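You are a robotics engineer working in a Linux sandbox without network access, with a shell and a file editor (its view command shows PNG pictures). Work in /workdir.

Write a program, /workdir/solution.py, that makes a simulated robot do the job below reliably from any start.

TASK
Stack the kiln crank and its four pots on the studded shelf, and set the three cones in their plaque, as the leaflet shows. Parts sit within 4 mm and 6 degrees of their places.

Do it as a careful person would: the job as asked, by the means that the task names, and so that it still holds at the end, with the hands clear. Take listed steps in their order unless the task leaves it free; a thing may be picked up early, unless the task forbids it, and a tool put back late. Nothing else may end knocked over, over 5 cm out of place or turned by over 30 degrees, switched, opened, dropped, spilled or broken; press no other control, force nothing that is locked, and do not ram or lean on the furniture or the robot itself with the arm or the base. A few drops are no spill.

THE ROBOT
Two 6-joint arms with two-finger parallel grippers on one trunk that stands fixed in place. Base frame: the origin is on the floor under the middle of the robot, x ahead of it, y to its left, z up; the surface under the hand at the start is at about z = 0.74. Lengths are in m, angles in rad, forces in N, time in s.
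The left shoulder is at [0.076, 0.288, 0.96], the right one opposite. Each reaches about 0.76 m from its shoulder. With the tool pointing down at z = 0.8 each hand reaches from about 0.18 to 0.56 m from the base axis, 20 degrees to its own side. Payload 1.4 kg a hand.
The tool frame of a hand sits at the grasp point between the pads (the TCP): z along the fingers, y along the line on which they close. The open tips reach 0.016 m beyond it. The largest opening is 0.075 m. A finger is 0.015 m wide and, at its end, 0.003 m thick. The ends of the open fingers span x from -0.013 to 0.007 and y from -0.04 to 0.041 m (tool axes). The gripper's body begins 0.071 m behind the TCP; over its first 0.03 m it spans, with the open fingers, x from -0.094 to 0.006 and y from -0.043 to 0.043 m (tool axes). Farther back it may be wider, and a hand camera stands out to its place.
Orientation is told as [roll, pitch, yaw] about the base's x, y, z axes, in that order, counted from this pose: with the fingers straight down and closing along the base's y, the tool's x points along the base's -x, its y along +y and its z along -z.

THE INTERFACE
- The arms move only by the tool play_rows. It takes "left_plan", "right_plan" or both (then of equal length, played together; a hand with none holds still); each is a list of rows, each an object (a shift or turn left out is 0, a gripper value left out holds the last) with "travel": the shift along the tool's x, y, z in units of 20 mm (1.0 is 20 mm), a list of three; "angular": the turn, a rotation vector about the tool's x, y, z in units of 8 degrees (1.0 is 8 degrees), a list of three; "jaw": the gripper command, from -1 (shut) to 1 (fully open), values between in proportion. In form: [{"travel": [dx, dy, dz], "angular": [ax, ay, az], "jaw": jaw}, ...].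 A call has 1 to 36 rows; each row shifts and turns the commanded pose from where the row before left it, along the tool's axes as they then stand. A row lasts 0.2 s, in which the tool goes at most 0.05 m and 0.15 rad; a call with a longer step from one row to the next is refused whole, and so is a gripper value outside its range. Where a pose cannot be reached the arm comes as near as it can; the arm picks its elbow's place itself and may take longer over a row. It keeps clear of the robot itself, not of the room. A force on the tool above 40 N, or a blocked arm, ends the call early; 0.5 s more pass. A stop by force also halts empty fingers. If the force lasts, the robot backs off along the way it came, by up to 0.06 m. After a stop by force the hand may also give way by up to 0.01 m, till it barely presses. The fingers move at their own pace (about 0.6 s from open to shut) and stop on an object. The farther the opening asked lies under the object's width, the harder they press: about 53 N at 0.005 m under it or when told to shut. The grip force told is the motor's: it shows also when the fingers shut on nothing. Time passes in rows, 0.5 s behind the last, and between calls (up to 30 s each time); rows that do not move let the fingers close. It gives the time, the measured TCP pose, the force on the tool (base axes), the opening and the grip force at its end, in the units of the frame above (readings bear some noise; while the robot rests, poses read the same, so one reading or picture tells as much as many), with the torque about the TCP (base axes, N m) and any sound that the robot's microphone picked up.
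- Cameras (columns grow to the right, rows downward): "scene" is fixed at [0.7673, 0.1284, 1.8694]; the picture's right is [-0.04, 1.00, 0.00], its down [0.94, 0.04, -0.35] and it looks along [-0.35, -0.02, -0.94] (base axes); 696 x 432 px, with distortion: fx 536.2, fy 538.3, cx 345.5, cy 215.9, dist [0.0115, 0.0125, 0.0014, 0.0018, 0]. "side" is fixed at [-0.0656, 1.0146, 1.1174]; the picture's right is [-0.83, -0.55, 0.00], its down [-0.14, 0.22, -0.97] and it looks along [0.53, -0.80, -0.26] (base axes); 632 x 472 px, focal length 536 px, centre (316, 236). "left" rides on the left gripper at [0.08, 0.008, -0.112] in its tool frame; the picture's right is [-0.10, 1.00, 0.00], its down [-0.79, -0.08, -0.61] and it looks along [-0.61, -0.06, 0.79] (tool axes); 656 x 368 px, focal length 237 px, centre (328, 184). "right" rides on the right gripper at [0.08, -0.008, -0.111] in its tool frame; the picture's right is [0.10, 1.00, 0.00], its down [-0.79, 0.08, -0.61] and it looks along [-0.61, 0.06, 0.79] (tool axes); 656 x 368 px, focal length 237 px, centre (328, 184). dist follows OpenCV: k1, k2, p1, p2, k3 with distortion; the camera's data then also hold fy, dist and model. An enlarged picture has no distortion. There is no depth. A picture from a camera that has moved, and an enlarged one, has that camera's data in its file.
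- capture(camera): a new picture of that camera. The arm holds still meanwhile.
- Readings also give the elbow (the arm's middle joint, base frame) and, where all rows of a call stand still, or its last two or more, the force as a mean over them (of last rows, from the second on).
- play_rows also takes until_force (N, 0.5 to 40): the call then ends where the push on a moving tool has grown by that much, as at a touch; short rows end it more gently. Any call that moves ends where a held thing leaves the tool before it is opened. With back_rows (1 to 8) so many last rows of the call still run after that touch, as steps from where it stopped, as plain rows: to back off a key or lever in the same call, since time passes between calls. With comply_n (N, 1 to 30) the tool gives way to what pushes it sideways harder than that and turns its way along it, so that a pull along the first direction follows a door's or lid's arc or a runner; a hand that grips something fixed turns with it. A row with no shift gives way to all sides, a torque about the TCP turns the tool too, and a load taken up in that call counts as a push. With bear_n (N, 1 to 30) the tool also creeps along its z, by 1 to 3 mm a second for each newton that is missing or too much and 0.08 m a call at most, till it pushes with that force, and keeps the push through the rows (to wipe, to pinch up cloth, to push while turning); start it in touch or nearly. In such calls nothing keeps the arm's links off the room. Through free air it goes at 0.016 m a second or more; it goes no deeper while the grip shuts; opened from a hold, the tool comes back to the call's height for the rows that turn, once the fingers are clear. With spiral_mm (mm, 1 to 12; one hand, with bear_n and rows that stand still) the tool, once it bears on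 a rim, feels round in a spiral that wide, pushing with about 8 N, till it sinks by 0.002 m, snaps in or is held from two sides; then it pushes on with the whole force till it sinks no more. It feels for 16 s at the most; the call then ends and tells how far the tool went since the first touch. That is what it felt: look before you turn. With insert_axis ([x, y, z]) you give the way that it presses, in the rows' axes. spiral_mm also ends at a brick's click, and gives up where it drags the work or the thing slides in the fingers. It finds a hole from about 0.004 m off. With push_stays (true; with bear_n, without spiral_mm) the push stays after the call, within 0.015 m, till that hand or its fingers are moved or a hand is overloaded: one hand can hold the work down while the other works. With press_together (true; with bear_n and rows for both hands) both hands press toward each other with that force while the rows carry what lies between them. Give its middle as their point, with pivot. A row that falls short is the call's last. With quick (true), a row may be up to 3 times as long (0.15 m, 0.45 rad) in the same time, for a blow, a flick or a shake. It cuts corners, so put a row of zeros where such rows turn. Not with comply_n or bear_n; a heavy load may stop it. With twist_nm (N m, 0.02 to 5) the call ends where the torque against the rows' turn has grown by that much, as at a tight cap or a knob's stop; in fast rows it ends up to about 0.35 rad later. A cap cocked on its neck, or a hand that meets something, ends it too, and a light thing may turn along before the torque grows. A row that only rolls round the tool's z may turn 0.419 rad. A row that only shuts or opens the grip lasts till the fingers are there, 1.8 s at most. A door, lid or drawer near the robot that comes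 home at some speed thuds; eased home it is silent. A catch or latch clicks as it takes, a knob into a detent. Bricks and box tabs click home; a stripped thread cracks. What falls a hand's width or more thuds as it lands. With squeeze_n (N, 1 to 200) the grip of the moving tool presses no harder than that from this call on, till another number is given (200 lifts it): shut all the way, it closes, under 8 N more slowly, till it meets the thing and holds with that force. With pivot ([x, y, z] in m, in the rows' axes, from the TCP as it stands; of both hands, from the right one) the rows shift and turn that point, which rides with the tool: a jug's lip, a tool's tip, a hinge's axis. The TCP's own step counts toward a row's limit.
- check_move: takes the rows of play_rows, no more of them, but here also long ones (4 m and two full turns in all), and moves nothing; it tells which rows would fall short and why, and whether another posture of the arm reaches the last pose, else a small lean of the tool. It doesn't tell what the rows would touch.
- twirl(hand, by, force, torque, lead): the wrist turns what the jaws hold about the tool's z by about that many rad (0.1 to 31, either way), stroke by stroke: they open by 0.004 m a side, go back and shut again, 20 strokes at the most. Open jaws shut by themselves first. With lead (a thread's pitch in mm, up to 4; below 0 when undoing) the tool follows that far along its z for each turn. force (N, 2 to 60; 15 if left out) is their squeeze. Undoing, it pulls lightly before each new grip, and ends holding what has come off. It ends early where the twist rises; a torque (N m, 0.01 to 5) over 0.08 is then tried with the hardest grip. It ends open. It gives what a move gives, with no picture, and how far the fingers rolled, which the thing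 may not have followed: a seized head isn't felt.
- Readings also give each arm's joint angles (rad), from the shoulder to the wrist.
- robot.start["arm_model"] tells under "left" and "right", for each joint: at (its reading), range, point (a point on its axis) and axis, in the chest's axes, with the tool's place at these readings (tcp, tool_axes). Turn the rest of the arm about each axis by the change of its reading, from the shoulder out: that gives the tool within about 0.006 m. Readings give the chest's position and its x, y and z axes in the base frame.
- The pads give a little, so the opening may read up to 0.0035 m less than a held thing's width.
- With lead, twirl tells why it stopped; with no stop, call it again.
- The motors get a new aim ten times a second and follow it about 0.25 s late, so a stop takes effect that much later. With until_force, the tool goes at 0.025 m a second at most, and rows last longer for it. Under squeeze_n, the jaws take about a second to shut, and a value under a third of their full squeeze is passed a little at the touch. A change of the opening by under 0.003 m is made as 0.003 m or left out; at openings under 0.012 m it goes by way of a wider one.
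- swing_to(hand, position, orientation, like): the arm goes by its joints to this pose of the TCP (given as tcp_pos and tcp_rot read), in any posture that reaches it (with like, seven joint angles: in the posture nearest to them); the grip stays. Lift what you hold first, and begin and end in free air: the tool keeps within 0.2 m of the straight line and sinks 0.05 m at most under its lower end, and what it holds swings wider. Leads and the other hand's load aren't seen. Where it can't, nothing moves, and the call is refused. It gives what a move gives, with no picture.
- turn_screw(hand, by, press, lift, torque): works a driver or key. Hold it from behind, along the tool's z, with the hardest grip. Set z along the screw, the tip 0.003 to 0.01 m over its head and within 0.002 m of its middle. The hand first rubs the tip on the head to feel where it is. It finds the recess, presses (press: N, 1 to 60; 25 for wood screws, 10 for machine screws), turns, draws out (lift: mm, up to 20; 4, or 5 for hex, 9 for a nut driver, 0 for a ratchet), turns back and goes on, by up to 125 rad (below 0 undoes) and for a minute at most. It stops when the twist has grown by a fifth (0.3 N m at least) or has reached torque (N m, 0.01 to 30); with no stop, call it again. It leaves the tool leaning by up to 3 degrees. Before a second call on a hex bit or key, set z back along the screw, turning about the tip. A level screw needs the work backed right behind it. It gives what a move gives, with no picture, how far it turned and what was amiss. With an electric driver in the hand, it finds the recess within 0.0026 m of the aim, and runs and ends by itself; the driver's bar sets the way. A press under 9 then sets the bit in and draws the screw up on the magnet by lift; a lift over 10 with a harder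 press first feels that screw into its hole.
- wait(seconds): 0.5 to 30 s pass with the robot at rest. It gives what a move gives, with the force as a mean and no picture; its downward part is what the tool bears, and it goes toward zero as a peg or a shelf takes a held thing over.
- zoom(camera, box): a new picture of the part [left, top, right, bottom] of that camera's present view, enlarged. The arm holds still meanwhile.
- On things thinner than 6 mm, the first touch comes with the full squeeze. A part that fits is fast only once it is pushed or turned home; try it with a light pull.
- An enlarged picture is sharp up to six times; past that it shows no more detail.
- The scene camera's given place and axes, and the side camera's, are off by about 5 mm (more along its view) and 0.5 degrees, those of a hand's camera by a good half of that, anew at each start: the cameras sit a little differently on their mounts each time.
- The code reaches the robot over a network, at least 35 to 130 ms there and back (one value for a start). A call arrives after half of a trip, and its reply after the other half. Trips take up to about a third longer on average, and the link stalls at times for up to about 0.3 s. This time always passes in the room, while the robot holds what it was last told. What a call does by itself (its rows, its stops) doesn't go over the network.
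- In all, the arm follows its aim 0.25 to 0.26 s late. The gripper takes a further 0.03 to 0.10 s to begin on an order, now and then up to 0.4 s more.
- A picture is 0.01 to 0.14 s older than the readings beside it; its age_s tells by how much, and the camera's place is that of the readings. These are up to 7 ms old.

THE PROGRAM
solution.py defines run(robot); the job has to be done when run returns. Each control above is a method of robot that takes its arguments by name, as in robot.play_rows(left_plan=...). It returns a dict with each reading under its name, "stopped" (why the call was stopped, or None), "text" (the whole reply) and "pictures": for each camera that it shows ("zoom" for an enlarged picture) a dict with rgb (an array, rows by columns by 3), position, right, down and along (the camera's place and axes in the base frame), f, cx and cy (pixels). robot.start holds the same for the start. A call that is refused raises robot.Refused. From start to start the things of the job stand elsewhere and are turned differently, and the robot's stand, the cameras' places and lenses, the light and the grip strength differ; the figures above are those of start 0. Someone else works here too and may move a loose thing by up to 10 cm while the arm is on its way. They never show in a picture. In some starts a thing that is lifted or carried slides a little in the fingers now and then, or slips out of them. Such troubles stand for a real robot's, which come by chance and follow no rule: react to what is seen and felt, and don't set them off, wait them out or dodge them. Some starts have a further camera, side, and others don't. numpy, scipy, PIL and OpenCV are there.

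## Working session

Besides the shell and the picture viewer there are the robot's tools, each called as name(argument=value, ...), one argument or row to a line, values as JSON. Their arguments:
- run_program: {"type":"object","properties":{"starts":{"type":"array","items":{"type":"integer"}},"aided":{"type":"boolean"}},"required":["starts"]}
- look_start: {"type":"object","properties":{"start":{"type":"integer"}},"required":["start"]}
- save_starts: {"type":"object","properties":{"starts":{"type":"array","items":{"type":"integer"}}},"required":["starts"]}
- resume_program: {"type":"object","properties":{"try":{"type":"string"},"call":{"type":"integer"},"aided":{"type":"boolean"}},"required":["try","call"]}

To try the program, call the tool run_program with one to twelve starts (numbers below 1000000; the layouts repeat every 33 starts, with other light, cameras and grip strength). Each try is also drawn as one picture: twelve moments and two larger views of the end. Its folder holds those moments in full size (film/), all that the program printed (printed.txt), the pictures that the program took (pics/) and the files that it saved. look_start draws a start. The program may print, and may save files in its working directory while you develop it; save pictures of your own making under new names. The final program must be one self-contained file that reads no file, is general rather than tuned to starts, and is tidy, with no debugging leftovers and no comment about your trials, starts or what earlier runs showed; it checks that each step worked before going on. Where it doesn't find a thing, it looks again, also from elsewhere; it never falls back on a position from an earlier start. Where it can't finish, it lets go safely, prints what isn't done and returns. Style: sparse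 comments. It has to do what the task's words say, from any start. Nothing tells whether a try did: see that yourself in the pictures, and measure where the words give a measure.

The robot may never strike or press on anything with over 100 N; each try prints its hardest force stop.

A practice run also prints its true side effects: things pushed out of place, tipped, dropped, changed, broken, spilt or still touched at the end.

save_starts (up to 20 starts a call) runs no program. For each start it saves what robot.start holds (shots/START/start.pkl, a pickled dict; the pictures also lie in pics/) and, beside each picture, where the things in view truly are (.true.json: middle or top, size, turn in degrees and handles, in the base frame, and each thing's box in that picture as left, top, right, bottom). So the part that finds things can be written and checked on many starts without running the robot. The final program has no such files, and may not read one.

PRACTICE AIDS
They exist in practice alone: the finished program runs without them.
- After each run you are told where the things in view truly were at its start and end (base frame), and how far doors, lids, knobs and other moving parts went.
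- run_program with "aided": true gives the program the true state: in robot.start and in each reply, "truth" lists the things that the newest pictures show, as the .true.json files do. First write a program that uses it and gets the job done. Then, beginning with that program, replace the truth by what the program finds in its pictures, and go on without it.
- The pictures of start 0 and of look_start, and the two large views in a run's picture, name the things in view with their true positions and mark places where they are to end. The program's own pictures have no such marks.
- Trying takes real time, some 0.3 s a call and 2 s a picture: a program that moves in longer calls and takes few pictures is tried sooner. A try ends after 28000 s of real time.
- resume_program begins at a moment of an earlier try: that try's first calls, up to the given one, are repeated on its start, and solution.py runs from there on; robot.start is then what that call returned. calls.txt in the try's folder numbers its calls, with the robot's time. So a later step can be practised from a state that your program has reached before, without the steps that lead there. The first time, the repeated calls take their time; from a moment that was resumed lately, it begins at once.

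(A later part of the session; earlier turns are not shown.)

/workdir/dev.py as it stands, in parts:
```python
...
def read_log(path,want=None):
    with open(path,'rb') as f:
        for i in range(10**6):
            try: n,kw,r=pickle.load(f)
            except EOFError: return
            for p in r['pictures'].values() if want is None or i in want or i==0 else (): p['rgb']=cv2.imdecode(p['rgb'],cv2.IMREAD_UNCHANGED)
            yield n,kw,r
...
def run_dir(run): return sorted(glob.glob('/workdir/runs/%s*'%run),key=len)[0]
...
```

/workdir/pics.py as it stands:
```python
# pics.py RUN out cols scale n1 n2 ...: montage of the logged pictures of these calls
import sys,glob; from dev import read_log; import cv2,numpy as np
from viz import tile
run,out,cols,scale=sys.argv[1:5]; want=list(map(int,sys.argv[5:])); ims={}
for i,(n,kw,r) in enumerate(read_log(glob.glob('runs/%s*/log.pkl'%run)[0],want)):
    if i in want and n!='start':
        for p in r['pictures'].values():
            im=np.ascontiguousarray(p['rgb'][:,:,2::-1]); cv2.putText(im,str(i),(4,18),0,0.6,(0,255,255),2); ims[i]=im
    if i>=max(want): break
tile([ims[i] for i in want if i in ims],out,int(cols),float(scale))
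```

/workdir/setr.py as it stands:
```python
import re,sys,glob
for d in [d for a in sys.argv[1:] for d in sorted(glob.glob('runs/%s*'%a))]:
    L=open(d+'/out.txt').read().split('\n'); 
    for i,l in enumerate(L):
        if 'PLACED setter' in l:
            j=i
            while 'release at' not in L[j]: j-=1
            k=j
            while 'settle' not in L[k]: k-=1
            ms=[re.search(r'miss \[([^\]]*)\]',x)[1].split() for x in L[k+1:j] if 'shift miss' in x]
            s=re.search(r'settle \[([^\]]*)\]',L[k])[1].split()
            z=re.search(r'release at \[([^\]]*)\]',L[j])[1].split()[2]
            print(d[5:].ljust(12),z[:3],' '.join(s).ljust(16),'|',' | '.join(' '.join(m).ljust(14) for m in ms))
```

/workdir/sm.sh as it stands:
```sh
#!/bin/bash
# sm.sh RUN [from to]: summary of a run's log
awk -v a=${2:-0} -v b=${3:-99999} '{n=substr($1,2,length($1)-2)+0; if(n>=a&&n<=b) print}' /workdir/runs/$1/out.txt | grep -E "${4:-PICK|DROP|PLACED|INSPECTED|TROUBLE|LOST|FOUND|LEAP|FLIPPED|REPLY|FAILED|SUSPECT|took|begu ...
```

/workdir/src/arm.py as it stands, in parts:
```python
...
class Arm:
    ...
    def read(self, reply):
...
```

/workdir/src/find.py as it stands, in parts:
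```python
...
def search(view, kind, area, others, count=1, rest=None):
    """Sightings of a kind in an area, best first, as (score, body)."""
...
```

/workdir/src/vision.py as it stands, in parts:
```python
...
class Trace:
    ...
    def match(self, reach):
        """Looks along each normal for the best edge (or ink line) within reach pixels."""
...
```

```bash
cd /workdir; ./sm.sh 028_start25 | tail -50; echo; ./sm.sh 028_start30 | tail -45
```

```text
[513] DROP yellow [283.5 -266.4 848.4]
[514] REPLY None ['heard:thud']
[515] TROUBLE the left arm was stopped: dev drop
[516] LOST yellow [284.4 -269.6 856.1]
[527] FOUND yellow [283.9 -269.2 780.8] lean 180
[531] INSPECTED blue [0.3 -0.8 16. ] in 4
[534] INSPECTED pink [0.9 -0.8 98. ] in 3
[537] INSPECTED green [-0.9 -0. 150. ] in 3
[537] PICK yellow left [283.5 -267.3 780.8] -> [363.5 492.9 767.9] tilt 130 pt [0. 0. 23.5] cost 0.0+0.2
[541] look FAILED left
[543] look FAILED left
[543] TROUBLE the left camera does not show what was expected
[545] PICK yellow left [283.5 -267.3 780.8] -> [363.5 492.9 767.9] tilt 130 pt [0. 0. 23.5] cost 0.0+0.2
[548] look FAILED left
[550] look FAILED left
[550] TROUBLE the left camera does not show what was expected
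[552] PICK yellow left [283.5 -267.3 780.8] -> [363.5 492.9 767.9] tilt 130 pt [0. 0. 23.5] cost 0.0+0.2
[555] look FAILED left
[557] look FAILED left
[557] TROUBLE the left camera does not show what was expected
[559] PICK yellow left [283.5 -267.3 780.8] -> [363.5 492.9 767.9] tilt 130 pt [0. 0. 23.5] cost 0.0+0.2
[562] look FAILED left
[564] look FAILED left
[564] TROUBLE the left camera does not show what was expected
[566] PICK yellow left [283.5 -267.3 780.8] -> [363.5 492.9 767.9] tilt 130 pt [0. 0. 23.5] cost 0.0+0.2
[569] look FAILED left
[571] look FAILED left
[571] TROUBLE the left camera does not show what was expected
[573] PICK yellow left [283.5 -267.3 780.8] -> [363.5 492.9 767.9] tilt 130 pt [0. 0. 23.5] cost 0.0+0.2
[576] look FAILED left
[578] look FAILED left
[578] TROUBLE the left camera does not show what was expected
[580] PICK yellow left [283.5 -267.3 780.8] -> [363.5 492.9 767.9] tilt 130 pt [0. 0. 23.5] cost 0.0+0.2
[583] look FAILED left
[585] look l [0. 0. 0. 0. 0. 0.] 0.17/367 yellow [0. 0. 0. 0. 0. 0.] 0.17/367 SUSPECT [('yellow', '0.17/367')] 3s
[585] TROUBLE the yellow is not where it was
[588] look FAILED left
[599] PICK yellow left [284.5 -266.8 780.8] -> [363.5 492.9 767.9] tilt 130 pt [0. 0. 23.5] cost 0.0+0.2
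[605] look FAILED left
[607] look FAILED left
[607] TROUBLE the left camera does not show what was expected
[609] PICK yellow left [284.5 -266.8 780.8] -> [363.5 492.9 767.9] tilt 130 pt [0. 0. 23.5] cost 0.0+0.2
[612] look FAILED left
[614] look FAILED left
[614] TROUBLE the left camera does not show what was expected
[616] PICK yellow left [284.5 -266.8 780.8] -> [363.5 492.9 767.9] tilt 130 pt [0. 0. 23.5] cost 0.0+0.2
[619] look FAILED left
[621] look FAILED left
[621] TROUBLE the left camera does not show what was expected
[623] took 1584s

[598] INSPECTED green AMISS [-1.4 17. 150. ] in 6
[598] PICK setter left [578.9 170.3 878. ] -> [563. 158. 878.] tilt 65 pt [0. 72. 6.] cost 1.6+3.3
[601] LEAP green [26.6 -19.3 0. ] [0. 0. 0.] 0.16->0.60/23
[602] look l [-1.1 -0.1 -1.3 -1.9 -0.3 -1.2] 0.28/2443 setter [0. 0. 0. 0. 0. 0.] 0.15/811 SUSPECT [('setter', '0.18/100')] 18s
[602] TROUBLE the setter is not where it was
[605] look FAILED left
[613] LOST setter [561.8 158. 930. ]
[614] FOUND setter [462.6 21.3 756. ] lean 0
[614] PICK green left [605.5 139.8 890. ] -> [467.5 397.5 740. ] tilt 41 pt [0. 0. 17.] cost 1.5+0.0
[619] look FAILED left
[621] look FAILED left
[621] TROUBLE the left camera does not show what was expected
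[623] PICK green left [605.5 139.8 890. ] -> [467.5 397.5 740. ] tilt 41 pt [0. 0. 17.] cost 1.5+0.0
[626] look FAILED left
[628] look FAILED left
[628] TROUBLE the left camera does not show what was expected
[630] PICK green left [605.5 139.8 890. ] -> [467.5 397.5 740. ] tilt 41 pt [0. 0. 17.] cost 1.5+0.0
[633] look FAILED left
[635] look FAILED left
[635] TROUBLE the left camera does not show what was expected
[637] PICK green left [605.5 139.8 890. ] -> [467.5 397.5 740. ] tilt 41 pt [0. 0. 17.] cost 1.5+0.0
[640] look FAILED left
[642] look FAILED left
[642] TROUBLE the left camera does not show what was expected
[644] PICK green left [605.5 139.8 890. ] -> [467.5 397.5 740. ] tilt 41 pt [0. 0. 17.] cost 1.5+0.0
[647] look FAILED left
[649] look FAILED left
[649] TROUBLE the left camera does not show what was expected
[651] PICK green left [605.5 139.8 890. ] -> [467.5 397.5 740. ] tilt 41 pt [0. 0. 17.] cost 1.5+0.0
[654] look FAILED left
[656] look FAILED left
[656] TROUBLE the left camera does not show what was expected
[658] PICK green left [605.5 139.8 890. ] -> [467.5 397.5 740. ] tilt 41 pt [0. 0. 17.] cost 1.5+0.0
[661] look FAILED left
[663] look FAILED left
[663] TROUBLE the left camera does not show what was expected
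[665] PICK green left [605.5 139.8 890. ] -> [467.5 397.5 740. ] tilt 41 pt [0. 0. 17.] cost 1.5+0.0
[668] look FAILED left
[670] look FAILED left
[670] TROUBLE the left camera does not show what was expected
[672] PICK green left [605.5 139.8 890. ] -> [467.5 397.5 740. ] tilt 41 pt [0. 0. 17.] cost 1.5+0.0
[675] look FAILED left
[677] look FAILED left
[677] TROUBLE the left camera does not show what was expected
[679] took 1837s
```

```bash
cd /workdir && ./sm.sh 028_start30 380 600 | tail -45; python rat2.py 028; python setr.py 028 | grep -v " 7[34]. "
```

```text
[396] PLACED setter [-0.1 0. 0. ] vs shelf [0.6 0.1 138. ] yaw 0.8 t=958
[398] INSPECTED pink [1.9 1.5 98. ] in 2
[398] PICK green right [586.2 -168.5 740. ] -> [330. 85. 740.] tilt 28 pt [0. 0. 17.] cost 0.5+0.0
[427] PLACED green [-1.5 -0.7 0. ] vs shelf [66. -236.2 0. ] yaw -0.0 t=1034
[427] PICK green left [328.5 84.3 740. ] -> [562.9 157.3 890. ] tilt 28 pt [0. 0. 17.] cost 0.0+1.4
[456] PLACED green [0.1 0.1 0. ] vs shelf [0.4 0.6 150. ] yaw 0.0 t=1119
[456] PICK short left [455.6 -187. 740. ] -> [634.5 160.1 890. ] tilt 50 pt [0. 0. 26.] cost 0.1+0.1
[484] PLACED short [0.5 0.2 0. ] vs shelf [-0.2 72.6 150. ] yaw 0.0 t=1177
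[484] PICK short right [455.4 -249.5 740. ] -> [529.6 94.2 890. ] tilt 50 pt [0. 0. 26.] cost 0.5+0.0
[519] PLACED short [0.8 1. 0. ] vs shelf [60.6 -34.3 150. ] yaw -0.0 t=1259
[519] PICK short left [650. -9.2 740. ] -> [524.9 219.2 890. ] tilt 54 pt [0. 0. 26.] cost 0.8+0.1
[552] PLACED short [2. -0.3 0. ] vs shelf [-62.7 -33.7 150. ] yaw -0.0 t=1364
[552] PICK setter left [370.2 364. 740. ] -> [563.7 157.8 930. ] tilt 46 pt [0. 44. 6.] cost 0.0+0.0
[586] REPLY None ['heard:thud']
[588] look FAILED left
[590] look FAILED left
[590] TROUBLE the left camera does not show what was expected
[595] look l [0.4 0.6 0. -0.3 1.6 0.7] 0.34/3053 green [0. 0. 0. 0. 0. 0.] 0.18/733 SUSPECT [('setter', '0.10/387')] 10s
[597] LEAP setter [14.6 10.9 0. ] [0. 0. 13.3] 0.21->0.53/145
[597] LEAP green [19.5 2.5 0. ] [0. 0. 0.] 0.18->0.65/64
[598] look l [-0.3 0.5 -0.2 0.6 -0.4 1.9] 0.45/2343 green [0.5 0. 0. 0. 0. 0. ] 0.49/240 SUSPECT [('setter', '0.23/552')] 14s
[598] INSPECTED green AMISS [-1.4 17. 150. ] in 6
[598] PICK setter left [578.9 170.3 878. ] -> [563. 158. 878.] tilt 65 pt [0. 72. 6.] cost 1.6+3.3
028_start25 884:000000 936:000000000 | 
028_start26 884:000000 936:000000000 | 
028_start27 884:000000 936:000000000 | 
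028_start28 884:000000 936:000000000 | 588 setter 0/1/9 p1
028_start29  | 
028_start30 884:000000 938:000110000 | 585 setter-REL 0/7/51 p1; 586 setter 25/19/0 p13
028_start25  826 0.8 -0.5 1.3     | 0.3 -0.2 -0.5  | 0. -0.2 -0.2   | -0.2 0.7 0.1   | -0. 1.1 -1.4  
028_start25  878 0.5 0.4 0.2      | 0.8 -0.1 1.7   | 0.5 -0.5 1.3   | -1.3 -0.3 -0.2 | -0.8 -0.2 -1.1
028_start25  930 -0.4 0.2 0.2     | 0.2 0.1 -1.6   | 0.4 -0.1 -1.8  | 0.9 -0.4 -1.5  | 0.9 0.4 -1.2   | 0.6 0.7 -2.1  
028_start26  826 -0.6 0.6 -0.7    | 0.6 0.8 -0.3   | 0.3 0.4 -0.2   | 0.4 0.5 -0.3   | 0.1 0.4 -1.9  
028_start26  878 -0.1 -0.5 -0.9   | 0.3 -0.2 -0.5  | 0.1 -0.2 0.5   | 0.7 0.2 -0.3   | 0.9 0.7 -2.1  
028_start26  930 0. -0.3 1.2      | 0.4 -0.3 0.4   | 0.6 -0.3 2.3   | -0.3 -0.1 -0.5 | -0.3 -0.3 -1.8
028_start27  826 0.4 0.2 1.       | 0.7 0.4 -0.5   | 0.6 -0.4 0.9   | -0.5 0.4 -1.3  | -0.6 0.4 -1.2  | 0. 0.9 -1.3   
028_start27  878 -0. -0. 1.3      | -0. -0.3 0.5   | 0.3 -0.5 0.4   | -0.5 -0.1 -1.  | -0.6 0.1 -1.5  | -0.8 0.8 -1.8 
028_start27  930 0.6 -0.2 1.4     | -0.1 -0. 0.    | -0.3 0.2 -1.9  | -0.3 0.7 -1.3  | -0.3 0.8 -2.3  | -0.5 1.4 -3.   | -0.4 0.7 -2.1 
028_start28  826 -0.3 0.2 0.3     | 0.3 -0.6 0.1   | -0.1 -0.2 -0.3 | -0.8 0.2 -0.4  | 0.2 0.4 -1.6  
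028_start28  878 -0.3 -0. 0.7     | 0.3 0.2 -0.4   | 0.4 0.7 -1.5   | 0.4 0.6 -2.3   | 0.1 0.4 -1.5   | -0. 0.5 -2.4  
028_start28  930 0.9 0.1 0.9      | 0.8 -0. 2.3    | 0.7 0. 2.1     | 0.4 -0.1 -1.1  | 0.4 -0.1 -2.   | 0.1 -0.1 -3.2  | 0.7 -0.8 -2.2 
028_start30  826 0.1 -0.2 0.9     | -0.2 -1.2 0.4  | 0.4 -0.2 -0.3  | 0.4 0.1 -0.9   | 0.2 -0. -1.9   | 0.1 0. -2.8    | 0.6 0.7 -1.9  
028_start30  878 0.2 -0.1 -0.2    | 0.7 -0.5 -2.5  | 0.6 -0.6 -0.5  | -0.2 -1. -0.7  | -0.3 -0.1 -2.2
```

```bash
cd /workdir && ./sm.sh 028_start30 552 590 . ; cat stk.py; python stk.py 028_start30 570 590
```

```text
[552] look l [0.6 0.4 0.2 -1.2 -1.1 0.3] 0.76/1957 short [0.3 0.8 0. 0. 0. 0. ] 0.75/472 5s
[552] PLACED short [2. -0.3 0. ] vs shelf [-62.7 -33.7 150. ] yaw -0.0 t=1364
[552] PICK setter left [370.2 364. 740. ] -> [563.7 157.8 930. ] tilt 46 pt [0. 44. 6.] cost 0.0+0.0
[556] look l [1.6 -1.2 0.3 2. -1.4 1. ] 0.83/2471 setter [0.7 -1. 0. 0. 0. 3.4] 0.95/1128 5s
[557] shift miss [-0.6 0.3 1.1] [2.8 -2.6 0.2] F [-0.7 -0.9 0.4]
[557] settle [-0.6 0.3 1.1] in 0
[558] shift miss [-0.2 -0.7 0.9] [-3.9 -3.6 -4.3] F [-0.1 -0.1 0.9]
[560] look l [1.1 -0.2 0. -0.5 0.4 0.9] 0.74/2306 setter [-0.1 -0.1 0. 0. 0. -0.4] 0.85/1169 5s
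[561] shift miss [-0.6 -0.6 1.1] [-3. -5.9 -0.7] F [0.2 0.6 0.2]
[561] settle [-0.6 -0.6 1.1] in 1
[562] grip 21.5 40.8
[563] shift miss [-4.1 -0.5 -3.8] [-3.4 15.2 1.7] F [0.6 0.9 -3.1]
[565] look l [-0.2 -0.2 -0.1 1.1 -0.1 0.1] 0.73/2336 setter [1.4 -0.4 -0.1 -5.3 8.5 -0.6] 0.75/1158 5s
[568] look l [-0.5 0.3 -0.2 0.4 0.3 0.4] 0.77/1971 setter [1.1 -0.2 -0. -7.2 6.6 -3.8] 0.73/1146 4s
[569] shift miss [1.2 -1.1 3.2] [-0.8 -3.7 0.6] F [-2.4 1.9 -2.6]
[571] look l [0.2 -0.1 0.1 0.3 0.5 0.2] 0.73/2182 setter [1.2 -0.2 -0.1 -7. 7.4 -2.7] 0.73/1144 4s
[572] shift miss [-0.2 -0.5 0.3] [0.1 -2.7 -1.3] F [1.8 -1. -0.4]
[572] settle [-0.1 -0.4 0.3] in 1
[573] shift miss [0.4 -0.6 -2.6] [-0.4 -4.7 -0.8] F [0.6 0. -1.6]
[574] shift miss [-0.6 -0.4 -3.8] [0.5 -1.1 -1.4] F [-1.6 1.3 -1.6]
[575] shift miss [-0.3 -1. 1.7] [-2.7 -8. -0. ] F [-1. 1.1 -2.3]
[577] look l [-0.2 -0.6 -0.1 0.1 0.1 -0.1] 0.72/2199 setter [1.2 -0.2 -0.1 -7.1 6.8 -3.4] 0.73/1147 6s
[578] shift miss [-0.5 -0.1 -1.7] [-0.3 0.6 1.4] F [1.1 -0.8 -0.7]
[579] shift miss [0.6 0.1 0.2] [-0.2 0.3 1.9] F [1.3 -0.3 -0.2]
[579] settle [0.6 0. 0.2] in 2
[580] shift miss [-0.5 0.6 -2.8] [2.1 2.2 2.7] F [0.8 0.7 -1.3]
[581] shift miss [-0.5 0.3 -2.2] [1.4 1. 0.9] F [1.1 0.7 -0.8]
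[582] shift miss [-1.4 -0.1 -1.3] [1.2 12.1 -2.1] F [-1.4 0. -1.4]
[583] shift miss [-0.4 0. -2.1] [3.3 5.8 -1.5] F [-4.4 1.4 0.1]
[584] release at [562.2 158.3 930. ] force [-1.2 0.4 0.2]
[585] jump [0.6 -0.1 0.5]
[586] REPLY None ['heard:thud']
[586] shift miss [0. 0.3 1.8] [-0.7 2.6 -0.7] F [-0.4 0.5 -0.4]
[588] look FAILED left
[590] look FAILED left
[590] TROUBLE the left camera does not show what was expected
# stk.py RUN a b: true stack parts call by call (changes only)
import sys; from dev import read_log,run_dir; from truth import NAMES; import numpy as np
run=sys.argv[1]; a,b=map(int,sys.argv[2:4]); last=None
for i,(n,kw,r) in enumerate(read_log(run_dir(run)+'/log.pkl',())):
    if i>b: break
    if i<a or not r.get('truth'): continue
    s=' '.join('%s%s/%d%s'%(NAMES[t['name']][:2],','.join('%d'%round(v*1000) for v in t['centre']),t['yaw'],'t%d'%t['tilt'] if t['tilt'] else '') for t in r['truth'] if t['centre'][2]>0.795)
    if s!=last: print(i,r.get('time',''),s)
    last=s
570  ta528,94,801/173 ta634,160,801/121 ta523,218,801/127 se579,160,962/-88 pi563,156,853/-60 sh525,219,920/153 sh529,95,920/-69 sh524,219,868/-118 se580,158,884/-88 gr562,157,905/135 sh634,160,920/-92 sh529,94,868/-91 sh633,160,868/14 se553,141,832/152
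572 1013.1 ta528,94,801/173 ta634,160,801/121 ta523,218,801/127 se580,159,958/-88 pi563,156,853/-60 sh525,219,920/153 sh529,95,920/-69 sh524,219,868/-118 se580,158,884/-88 gr562,157,905/135 sh634,160,920/-92 sh529,94,868/-91 sh633,160,868/14 se553,141,832/152
573 1014.7 ta528,94,801/173 ta634,160,801/121 ta523,218,801/127 se579,159,954/-88 pi563,156,853/-60 sh525,219,920/153 sh529,95,920/-69 sh524,219,868/-118 se580,158,884/-88 gr562,157,905/135 sh634,160,920/-92 sh529,94,868/-91 sh633,160,868/14 se553,141,832/152
574 1015.9 ta528,94,801/173 ta634,160,801/121 ta523,218,801/127 se580,159,954/-88 pi563,156,853/-60 sh525,219,920/153 sh529,95,920/-69 sh524,219,868/-118 se580,158,884/-88 gr562,157,905/135 sh634,160,920/-92 sh529,94,868/-91 sh633,160,868/14 se553,141,832/152
575 1017.0 ta528,94,801/173 ta634,160,801/121 ta523,218,801/127 se578,159,963/-88 pi563,156,853/-60 sh525,219,920/153 sh529,95,920/-69 sh524,219,868/-118 se580,158,884/-88 gr562,157,905/135 sh634,160,920/-92 sh529,94,868/-91 sh633,160,868/14 se553,141,832/152
578 1020.4 ta528,94,801/173 ta634,160,801/121 ta523,218,801/127 se579,159,961/-88 pi563,156,853/-60 sh525,219,920/153 sh529,95,920/-69 sh524,219,868/-118 se580,158,884/-88 gr562,157,905/135 sh634,160,920/-92 sh529,94,868/-91 sh633,160,868/14 se553,141,832/152
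579 1021.5 ta528,94,801/173 ta634,160,801/121 ta523,218,801/127 se578,159,959/-88 pi563,156,853/-60 sh525,219,920/153 sh529,95,920/-69 sh524,219,868/-118 se580,158,884/-88 gr562,157,905/135 sh634,160,920/-92 sh529,94,868/-91 sh633,160,868/14 se553,141,832/152
580 1022.7 ta528,94,801/173 ta634,160,801/121 ta523,218,801/127 se579,159,955/-88 pi563,156,853/-60 sh525,219,920/153 sh529,95,920/-69 sh524,219,868/-118 se580,158,884/-88 gr562,157,905/135 sh634,160,920/-92 sh529,94,868/-91 sh633,160,868/14 se553,141,832/152
581 1024.0 ta528,94,801/173 ta634,160,801/121 ta523,218,801/127 se579,159,952/-88 pi563,156,853/-60 sh525,219,920/153 sh529,95,920/-69 sh524,219,868/-118 se580,158,884/-88 gr562,157,905/135 sh634,160,920/-92 sh529,94,868/-91 sh633,160,868/14 se553,141,832/152
582 1025.8 ta528,94,801/173 ta634,160,801/121 ta523,218,801/127 se580,159,937/-88t1 pi563,156,853/-60 sh524,219,920/154 sh529,95,920/-69 sh524,219,868/-118 se580,158,884/-88 gr562,157,905/135 sh634,160,920/-92 sh529,94,868/-91 sh633,160,868/14 se553,141,832/152
583 1026.9 ta528,94,801/173 ta634,160,801/121 ta523,218,801/127 se579,159,937/-88t1 pi563,156,853/-60 sh524,219,920/154t1 sh529,95,920/-69t1 sh524,219,868/-118 se580,158,884/-88 gr562,157,905/135 sh634,160,920/-92 sh529,94,868/-91 sh633,160,868/14 se553,141,832/152
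585 1029.5 ta528,94,801/173 ta634,160,801/121 ta523,218,801/127 se578,158,938/-88t1 pi563,156,853/-59 sh523,218,920/171t1 sh526,93,922/-90t2 sh524,218,868/-117 se580,158,884/-87 gr563,157,905/134 sh633,159,922/-79t3 sh528,94,868/-93t1 sh634,160,868/18t1 se553,141,832/152
586 1031.4 ta529,94,801/161 ta634,159,801/112 ta525,219,801/123 pi576,159,853/-84 sh526,218,869/-98t3 se600,180,876/-67t7 gr587,163,898/142t7 se555,141,832/152
588  ta529,94,801/161 ta634,159,801/112 ta525,219,801/123 pi576,159,853/-84 sh526,218,869/-98t3 se600,180,875/-67t7 gr587,163,898/142t7 se555,141,832/152
```

```bash
cd /workdir && sed -n 140,302p src/shapes.py
```

```text
            scale = np.array([r, r, r * squash])
            e = (eye - z * UP) / scale
            u = unit(np.cross(e, [0.3, 0.2, 0.1]))
            v = unit(np.cross(e, u))
            a = np.arange(0, 2 * math.pi, STEP / r)[:, None]
            pts = (e / (e @ e) + math.sqrt(1 - 1 / (e @ e)) * (np.cos(a) * u + np.sin(a) * v)) * scale + z * UP
            tan = (np.cos(a) * v - np.sin(a) * u) * scale / r
            rows.append(np.c_[pts, tan, 0 * a][(pts[:, 2] > z0) & (pts[:, 2] < z1)])
        return np.vstack(rows)


def make_shelf(hx=0.0999, hy=0.113, shift=-0.0228, top=0.016, circle=0.0314, ring=RING, place=-0.1025, px=0.0496, py=0.0183,
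               r=0.0055, tip=0.003, z1=0.0037, z2=0.008):
    s = Shape()
    s.slab(hx, hy, top, 0.008, (0, shift))
    s.arc((0, 0), top, circle, ink=0.001)
    s.outline(oblong(px, py, (0, place)), top, ink=0.001, trim=0.002)
    for at in STUDS:
        s.peg(at * ring / RING, top, top + z1, top + z2, r, tip)
    return s.done()


def make_pillar(body, r=0.0124, peg=0.0055, tip=0.003, z1=0.016, z2=PEG):
    s = Shape()
    s.turned((0, 0), 0, body, r, r)
    s.arc((0, 0), 0, r)
    s.arc((0, 0), body, r)
    s.peg((0, 0), body, body + z1, body + z2, peg, tip)
    return s.done()


def make_pot(height, r, inner, foot, heel, crest):
    s = Shape()
    s.turned((0, 0), 0, heel, foot, r)
    s.turned((0, 0), heel, height, r, r)
    s.arc((0, 0), 0, foot)
    s.rims.append((inner, r, height, crest))
    return s.done()


def make_bowl(height=0.0418, r=0.0279, middle=0.0234, squash=1.044, mouth=0.0204, foot=0.0163):
    s = Shape()
    s.balls.append((middle, r, squash, 0.002, height - 0.001))
    s.arc((0, 0), 0, foot)
    s.arc((0, 0), height, mouth)
    levels = np.linspace(0, height - 0.001, 6)
    radii = r * np.sqrt(np.clip(1 - ((levels - middle) / (r * squash)) ** 2, 0.1, 1))
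    s.solids.append(Solid(np.vstack([lifted(polygon(a, 12), z) for z, a in zip(levels, radii)])))
    return s.done()


def make_setter(top=PLATE, hub=0.0309, half=0.0111, eye=0.0154, hole=0.0067, ring=RING):
    s = Shape()
    s.prism(polygon(hub, 20), 0, top)
    gap, neck = math.asin(half / hub) + 0.04, math.asin(half / eye) + 0.08
    for a, at in zip(THIRDS, STUDS):
        at = at * ring / RING
        s.prism(oblong(ring / 2, half, at / 2, a), 0, top)
        s.prism(polygon(eye, 14, 0, at), 0, top)
        s.arc(at, top, hole)
        for z in (0, top):
            s.arc((0, 0), z, hub, a + gap, a + 2 * math.pi / 3 - gap)
            s.arc(at, z, eye, a - math.pi + neck, a + math.pi - neck)
            for y in (half, -half):
                s.line(rz(a) @ [hub, y, z], rz(a) @ [ring - 0.0115, y, z])
    return s.done()


def make_holder(hx, hy, top, pitch, socket, label=None, shift=0.002, rim=0.0024, dip=0.0012, corner=0.004):
    s = Shape()
    s.slab(hx, hy, top, corner, dip=dip)
    for x in (-pitch, 0, pitch):
        low, high = (lifted(polygon(r, 3, -math.pi / 2, (x, shift)), z) for r, z in ((socket, top - dip), (socket + rim, top)))
        bevels = Solid(np.vstack([low, high])).planes
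        bevels = bevels[np.abs(bevels[:, 2]) < 0.99]
        for k in range(3):
            s.ridge(low[k - 1], low[k], bevels, lambda facing: facing[0] < -0.15)
            s.ridge(high[k - 1], high[k], bevels, lambda facing: facing[0] >= -0.15)
        if label:
            corners = np.insert(oblong(*label[:2], (x, label[2])), 1, -hy - 0.0003, axis=1)
            for k in range(4):
                s.line(corners[k - 1], corners[k], trim=0.0005)
    return s.done()


def make_cone(height=0.06, foot=0.00866, tip=0.00375):
    s = Shape()
    low, high = polygon(foot, 3, -math.pi / 2), polygon(tip, 3, -math.pi / 2)
    s.prism(low, 0, height, high)
    s.outline(low, 0)
    s.outline(high, height, trim=0.0005)
    for a, b in zip(lifted(low, 0), lifted(high, height)):
        s.ridge(a, b, s.solids[0].planes, lambda facing: facing.min() < 0 < facing.max() or facing.min() > 0.3)
    return s.done()


def finger_corners(width, side, rows):
    return np.array([(x, side * (width / 2 + t), z) for x, t, z in rows])


def make_finger_edges(width):
    s = Shape()
    for side in (-1, 1):
        c = finger_corners(width, side, FINGER_EDGES)
        for a, b in ((0, 1), (1, 2), (3, 4), (4, 5)):
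            s.line(c[a], c[b], trim=0.002)
        s.line(c[0], c[3], trim=0.0006)
    s.edges = np.vstack(s.rows)
    return s


def make_gripper(width):
    s = Shape()
    for side in (-1, 1):
        levels = [finger_corners(width, side, [(x, t, z) for x in (far, 0.0056) for t in (0, thick)])
                  for z, far, thick in FINGER]
        s.solids += [Solid(np.vstack(levels[:2])), Solid(np.vstack(levels[1:]))]
    s.prism(oblong(0.05, 0.046, (-0.044, 0)), -0.09, -0.062)
    return s


def ball_cover(shape):
    """Small balls over a part, in its own frame."""
    pts = np.vstack([s.corners * [1, 1, k] + s.middle * UP * (1 - k) for s in shape.solids for k in (1, 0.33)])
    pts = np.vstack([pts, shape.edges[::20, :3]])
    pts = pts[np.unique(np.round(pts / [0.01, 0.01, 0.004]), axis=0, return_index=True)[1]]
    return np.c_[pts, np.full(len(pts), 0.001)]


class Body:
    """A shape at a pose in the room."""

    def __init__(self, kind, shape, p, R=None):
        self.kind, self.shape = kind, shape
        self.p, self.R = np.array(p, float), np.eye(3) if R is None else np.array(R, float)
        self.doubt = np.zeros(6)

    @property
    def yaw(self):
        return math.atan2(self.R[1, 0], self.R[0, 0])

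    @property
    def lean(self):
        return math.acos(min(self.R[2, 2], 1.0))

    def at(self, local):
        return np.asarray(local) @ self.R.T + self.p

    def local(self, pts):
        return (np.asarray(pts) - self.p) @ self.R

    def copy(self, p=None, R=None):
        return Body(self.kind, self.shape, self.p if p is None else p, self.R if R is None else R)


SHAPES = {
    'shelf': make_shelf(), 'setter': make_setter(), 'tall': make_pillar(0.07), 'short': make_pillar(0.04),
    'blue': make_pot(0.0561, 0.027, 0.0228, 0.0255, 0.0033, 0.0015), 'pink': make_pot(0.0301, 0.0281, 0.024, 0.0255, 0.0024, 0.0015),
    'yellow': make_bowl(),
    'plaque': make_holder(0.045, 0.0151, 0.0159, 0.028, 0.01005, (0.0108, 0.0033, 0.0085)), 'rack': make_holder(0.055, 0.02, 0.0158, 0.036, 0.0106),
    'red': make_cone(),
}
SHAPES.update(green=SHAPES['pink'], teal=SHAPES['red'], purple=SHAPES['red'])
```

```bash
cd /workdir && cat > jams.py <<'EOF'
import re,sys,glob
kinds=sys.argv[1].split(',')
for d in [d for a in sys.argv[2:] for d in sorted(glob.glob('runs/%s*'%a))]:
    try: L=open(d+'/out.txt').read().split('\n')
    except: continue
    cur=None; tries=[]; seq=None; gripped=False
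    def flush():
        if cur and cur[1] in kinds and len(tries)>1: print(d[5:],cur,*['\n     '+' | '.join(t) for t in tries])
    for l in L:
        m=re.match(r'\[(\d+)\] PICK (\w+).*-> \[(.*?)\]',l)
        if m: flush(); cur=(m[1],m[2],m[3].split()[-1]); tries=[]; seq=None; gripped=False; continue
        if ' grip ' in l: gripped=True
        if gripped and ' settle ' in l: seq=[l.split()[0]]; tries.append(seq); continue
        if seq is not None:
            if 'shift miss' in l: seq.append(' '.join(re.search(r'miss \[([^\]]*)\]',l)[1].split()))
            elif 'look' in l or 'release' in l: seq=None
    flush()
EOF
python jams.py setter 017 018 023 024 028; echo; python jams.py tall,short 023 024 028
```

```text
028_start27 ('306', 'setter', '878.') 
     [329] | -1.1 1.1 -1.7 | -0.9 1.1 -1.8 | -0.1 1.6 0.1 | -0.3 1.5 -1.8 | -0. 1.5 1.2 
     [340] | -1. -0. -1.1 | -1.2 0.4 -2.5 | -1.2 0.7 -0.7 | -1.1 0.8 -1.8 | -1.1 1.2 -2.3 | -1.3 1.1 -2.3 | -0.2 0.8 0.2 
     [353] | -0. -0.3 0.5 | 0.3 -0.5 0.4 | -0.5 -0.1 -1. | -0.6 0.1 -1.5 | -0.8 0.8 -1.8
028_start28 ('564', 'setter', '930.') 
     [585] | -0.6 -1.2 -0.9 | -1.2 -1.2 -2.3 | -0.4 -0.6 -1.3 | -0.4 -0.7 -1.9 | -0.4 -1.1 -2.7 | -1. -0.4 -0.9 
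     [596] | 0.8 -0. 2.3 | 0.7 0. 2.1 | 0.4 -0.1 -1.1 | 0.4 -0.1 -2. | 0.1 -0.1 -3.2 | 0.7 -0.8 -2.2
028_start30 ('153', 'setter', '826.') 
     [179] | 0.6 0.3 0.2 | 0.6 0.2 0.4 | -0.7 0.6 -1.1 | -0.9 0.8 -1.8 | -0.5 1.5 -2. | -0.2 1.6 -1.6 | -0.2 0. 2.6 
     [191] | -0.2 -1.2 0.4 | 0.4 -0.2 -0.3 | 0.4 0.1 -0.9 | 0.2 -0. -1.9 | 0.1 0. -2.8 | 0.6 0.7 -1.9
028_start30 ('552', 'setter', '930.') 
     [572] | 0.4 -0.6 -2.6 | -0.6 -0.4 -3.8 | -0.3 -1. 1.7 
     [579] | -0.5 0.6 -2.8 | -0.5 0.3 -2.2 | -1.4 -0.1 -1.3 | -0.4 0. -2.1

023_start13 ('201', 'short', '838.') 
     [223] | -0.3 0.1 -3.3 | 0.3 -0.6 -0.9 | -0.2 -0.3 -3.4 | -0.9 -0.3 -5.3 | -1.2 -0.1 -5.9 | 0.5 -0.5 2.2 
     [232] | 0.4 0.3 -0.6 | 0.3 -0.4 -0.4 | 0.3 -0.2 0.5
024_start11 ('116', 'tall', '756.') 
     [139] | 0.1 0.2 1.3 | -0.6 -0.8 -2.1 | -1.3 -1.3 -3.1 | -1.5 -1.2 -3.7 | -1.4 -1.4 -5. | -0.7 -0.5 1.6 
     [149] | 0.5 -0.3 -0.3 | 0.2 -0.6 -1.2 | -0.3 -1. -1.5 | -0.6 -1.1 -2. | -0.5 -1. -1.9
024_start18 ('80', 'tall', '756.') 
     [103] | -0.4 0.2 -1.4 | -1. 0.3 -2.3 | -0.7 0.4 -3.6 | -0.6 0.5 -4.1 | -0.5 0.5 -4.5 | -0.7 0.3 -0.7 
     [112] | 0.3 -0.2 0.1 | 0. -0.3 -0.3 | -0.6 -0. -2.2 | -0.7 -0.2 -0.8
024_start21 ('122', 'tall', '756.') 
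     [147] | -0.5 -0.6 -3.6 | 0.9 -0.4 0.7 
     [153] | 0.1 -0.1 -0.1 | -0.6 -0.8 -0.5 | -0.9 -1. -1.5 | -1.1 -1.1 -0.9
024_start21 ('436', 'short', '890.') 
     [464] | -0.7 1.2 -4.6 | 0.2 1.1 -0.6 
     [470] | -0.2 0.5 -1.7 | -0.5 0.6 -3.3 | -0.6 0.7 -3.2 | -1.2 0.7 -2.8 | -0.8 1.3 -3.2
024_start21 ('510', 'short', '740.') 
     [531] | -0.8 0.4 -1. | -0.8 -0.7 -1.9 | -1.4 -1.7 -2.9 | -0.5 -1.1 -1.8 
     [539] | -0.1 -0.9 -1. | -0.4 -1.6 -1.6
028_start29 ('133', 'tall', '740.') 
     [156] | -1.4 -2.4 -16.9 | -0.9 -3.3 -17.8 | -1.8 -4.3 -18.2 | -4. -1.7 -9.3 
     [163] | -2.9 -2.7 -17. | -2.4 -3.1 -17.7 | -2.1 -3.8 -18.5 | -2. -1.9 -9.5 
     [170] | -3.1 -2.2 -17.2 | -2.6 -2.4 -18. | -2. -3.4 -18.9 | -2.4 -1.9 -9.6 
     [177] | -2.9 -2.9 -17.6 | -3.2 -3. -18.5 | -3.4 -3.5 -19.4 | -2.3 -1.9 -9.6 
     [184] | -3.5 -3.2 -18. | -3.4 -3.4 -18.7 | -2.9 -4. -19.7 | -2.8 -2.4 -10.3 
     [191] | -3.2 -3.3 -18. | -2.5 -3.7 -18.8 | -1.8 -4.6 -19.8 | 3.2 0.7 21.7 
     [203] | -0.7 -3.4 -17.4 | -1.4 -3.4 -17.9 | -2.4 -4.1 -19. | -3.6 -1.6 -9.9 
     [210] | -1.7 -3.6 -17. | -1.3 -4.2 -18. | -0.4 -4.8 -18.8 | -1.8 -2.7 -9.4 
     [217] | -2.4 -3.3 -17.6 | -2. -3.6 -18.4 | -0.7 -4.5 -19.2 | -2. -2.4 -9.9 
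     [224] | -2.9 -3.6 -18.2 | -2.3 -4.1 -18.9 | -1.3 -5.2 -19.8 | -3.3 -2.2 -10.4 
     [231] | -3. -4. -18.3 | -2.5 -4.1 -19. | -2. -5.2 -19.9 | -3.7 -1.9 -10.3 
     [248] | -0.3 -1.6 -1.2 | -0.3 -1.5 -2. | 0.8 -1.6 -0.4 
     [255] | -0.3 -0.3 -2.1 | -0.4 -0.5 -3. | -0.4 -0.6 -4.
028_start29 ('262', 'tall', '740.') 
     [284] | -11.4 -10.9 -19. | -11.1 -12.2 -19.7 | -11.7 -12.9 -20.6 | -6.3 -6.9 -10.6 
     [299] | -10.3 -10.3 -19. | -10.5 -10.6 -19.9 | -11. -11.6 -21.1 | -6.5 -5.9 -10.8 
     [314] | -8.8 -5.7 -19.1 | -9.3 -6. -20.1 | -9.9 -6.5 -20.9 | -4.9 -5.6 -11.5 
     [321] | -7.7 -4.7 -18.7 | -8.2 -5.7 -19.6 | -8.6 -5.9 -20.6 | -4.7 -6. -11. 
     [337] | 0.1 0.5 -0.3
028_start29 ('342', 'tall', '740.') 
     [363] | -11.4 -11.7 -18.6 | -12.1 -13.7 -19.6 | -12.6 -14.2 -20.7 | -7. -7.1 -10.8 
     [378] | -10.5 -12. -19.1 | -11. -12.4 -20.2 | -11.5 -12.4 -20.6 | -5.5 -5.6 -10.6 
     [393] | -8.5 -5.4 -19.4 | -9.2 -5.9 -20.4 | -9.4 -5.9 -21.3 | -5.1 -5.8 -11.4 
     [410] | -0.2 -0. -1.3 | -0.6 -0.4 -1.8
028_start29 ('416', 'tall', '740.') 
     [439] | -11.8 -11.8 -19. | -12. -12.3 -19.9 | -12.6 -13.3 -20.7 | -7.4 -7.2 -10.8 
     [454] | -9.8 -9.5 -19.2 | -12.1 -11.2 -20. | -12.2 -11.8 -20.9 | -6.5 -7.1 -10.9 
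     [467] | -7.9 -8.6 -19.2 | -7.8 -8.8 -20.1 | -8. -9.9 -21.5 | -5.1 -5.4 -11.6
```

```bash
cd /workdir && ./sm.sh 024_start16 335 352 . ; python stk.py 024_start16 340 351 | cut -c1-250
```

```text
[335] shift miss [-0. 0.4 -0.7] [-3.1 7. -4.7] F [2. -0.8 -2. ]
[337] look l [-0.3 0. -0.7 0.6 0.4 -0.3] 0.74/1905 setter [1. 0.8 -0. -10.5 0.3 -23.5] 0.72/1250 5s
[340] look l [-0.1 -1. -0. 1.4 0.2 -0.1] 0.79/2045 setter [1.2 0.5 -0.1 -5.8 2.4 -15.1] 0.74/1249 6s
[341] shift miss [0.4 0.6 -0.8] [-4.4 -3.4 0.9] F [2. -0.8 -1.4]
[343] look l [0.2 0.8 -0.2 1.3 0.7 0.6] 0.77/2168 setter [1.1 0.7 -0.1 -10.2 -0.3 -22.1] 0.75/1248 5s
[344] shift miss [-0.2 0.3 -0.6] [-2.2 4.4 -2. ] F [-0.1 -0.5 -1. ]
[344] settle [-0.3 0.3 -0.5] in 1
[345] shift miss [0.6 0.5 1.7] [-0.2 -6.5 -0.9] F [-5.7 1. -1.8]
[346] shift miss [0.5 -0.1 0.7] [-0.8 -1.2 0.4] F [1.6 0. -1.7]
[347] shift miss [1. -0.1 -2.1] [2.2 6.9 0.9] F [0.1 0.3 -0.4]
[348] shift miss [1.5 0.2 -2.2] [2.2 2.5 1.4] F [-2.1 0.1 0.7]
[348] release at [562. 159. 878.] force [-2.1 0.1 0.7]
[349] jump [1.5 0.1 -0.5]
[350] REPLY None ['heard:thud']
[350] shift miss [0.3 0.4 1.2] [1.7 -2.1 1.6] F [-5.8 1.2 -0.9]
[352] look FAILED left
340  ta632,166,801/25 ta529,96,801/60 ta520,220,801/-125 pi563,160,853/-99 sh520,220,868/102 se580,164,918/-85 sh633,166,868/-126 sh529,96,868/152 se550,174,832/34
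341 530.7 ta632,166,801/25 ta529,96,801/60 ta520,220,801/-125 pi563,160,853/-99 sh520,220,868/102 se578,163,913/-85t1 sh633,166,868/-126 sh529,96,868/152 se550,174,832/34
344 533.2 ta632,166,801/25 ta529,96,801/60 ta520,220,801/-125 pi563,160,853/-99 sh520,220,868/102 se578,162,908/-85t1 sh633,166,868/-126 sh529,96,868/152 se550,174,832/34
345 534.6 ta632,166,801/25 ta529,96,801/60 ta520,220,801/-125 pi563,160,853/-99 sh520,220,868/102 se577,161,899/-85t1 sh633,166,868/-126 sh529,96,868/152 se550,174,832/34
346 535.5 ta632,166,801/25 ta529,96,801/60 ta520,220,801/-125 pi563,160,853/-99 sh520,220,868/102t1 se578,162,897/-85t1 sh633,166,868/-126 sh529,96,868/152 se550,174,832/34
347 537.1 ta632,166,801/25 ta529,96,801/60 ta520,220,801/-125 pi563,160,853/-99 sh519,220,868/102 se577,162,886/-85 sh632,166,868/-126 sh529,96,868/152 se550,174,832/34
348 538.0 ta632,166,801/25 ta529,96,801/60 ta520,220,801/-125 pi563,160,853/-99 sh519,220,868/102t1 se577,162,884/-85 sh632,166,868/-126t1 sh529,96,868/152 se550,174,832/34
349 539.0 ta632,164,801/13 ta529,95,801/66 ta521,219,801/-134t1 pi561,152,853/-111 sh521,219,869/138t2 se577,160,885/-87t1 sh632,163,868/177 sh528,95,868/121t1 se550,174,832/33
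350 540.5 ta632,168,801/-21t2 ta531,96,801/68t1 ta519,219,801/-145t2 pi561,152,854/-100 se633,118,840/-99t45 sh563,74,854/56t85 se549,177,833/36
351  ta633,163,801/-22t2 ta529,96,802/80t1 ta520,220,801/-161t1 pi560,149,856/-101t4 se641,103,808/-102t52 sh565,67,825/-3t142 se550,174,833/33t1
```

```bash
cd /workdir && python dev.py 028_start25 531 545 -v 2>&1 | cut -c1-200 | tail -22; python pics.py 028_start25 tmp/a.png 2 1 540 541 526 527; python - <<'EOF'
import sys; sys.path.insert(0,'/workdir')
from dev import *
for i,(n,kw,r) in enumerate(read_log(run_dir('028_start25')+'/log.pkl',())):
    if i in(527,540,541):
        print(i,n,[(t['name'],t['centre'],t['yaw'],t['tilt']) for t in r.get('truth',[]) if 'yellow' in t['name']])
EOF
```

```text
[518]   look l [0. 0. 0. 0. 0. 0.] 0.00/0   0s
[527] FOUND yellow [ 283.9 -269.2  780.8] lean 180
[531]   look l [-0.4  0.2 -0.4 -1.2  0.7  0.2] 0.79/2903  blue [-0.6 -0.   0.   0.   0.   0. ] 0.72/413  1s
[531] INSPECTED blue  [ 0.3 -0.8 16. ] in 4
[534]   look l [-0.4 -0.5 -0.   1.2 -0.7 -0.1] 0.77/2954  pink [-0.9  0.2  0.   0.   0.   0. ] 0.63/546  1s
[534] INSPECTED pink  [ 0.9 -0.8 98. ] in 3
[537]   look l [-0.   0.4 -0.5  0.  -0.3 -0.8] 0.74/2817  green [-0.3  0.3  0.   0.   0.   0. ] 0.65/501  1s
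[537] INSPECTED green  [ -0.9  -0.  150. ] in 3
[537] PICK yellow left [ 283.5 -267.3  780.8] -> [363.5 492.9 767.9] tilt 130 pt [ 0.   0.  23.5] cost 0.0+0.2
[541]   look FAILED left
[543]   look FAILED left
[543] TROUBLE the left camera does not show what was expected
Setback: the left camera does not show what was expected
[545]     shift miss [1.8 1.2 1.7] [-0.8 -2.2  2.7] droop [-2.   5.   0.1 -6.   2.3  0.1] F [-0.2 -0.2 -1.9]
[545] PICK yellow left [ 283.5 -267.3  780.8] -> [363.5 492.9 767.9] tilt 130 pt [ 0.   0.  23.5] cost 0.0+0.2
[546] END of replay play_rows play_rows
527 zoom []
540 capture []
541 zoom []
```

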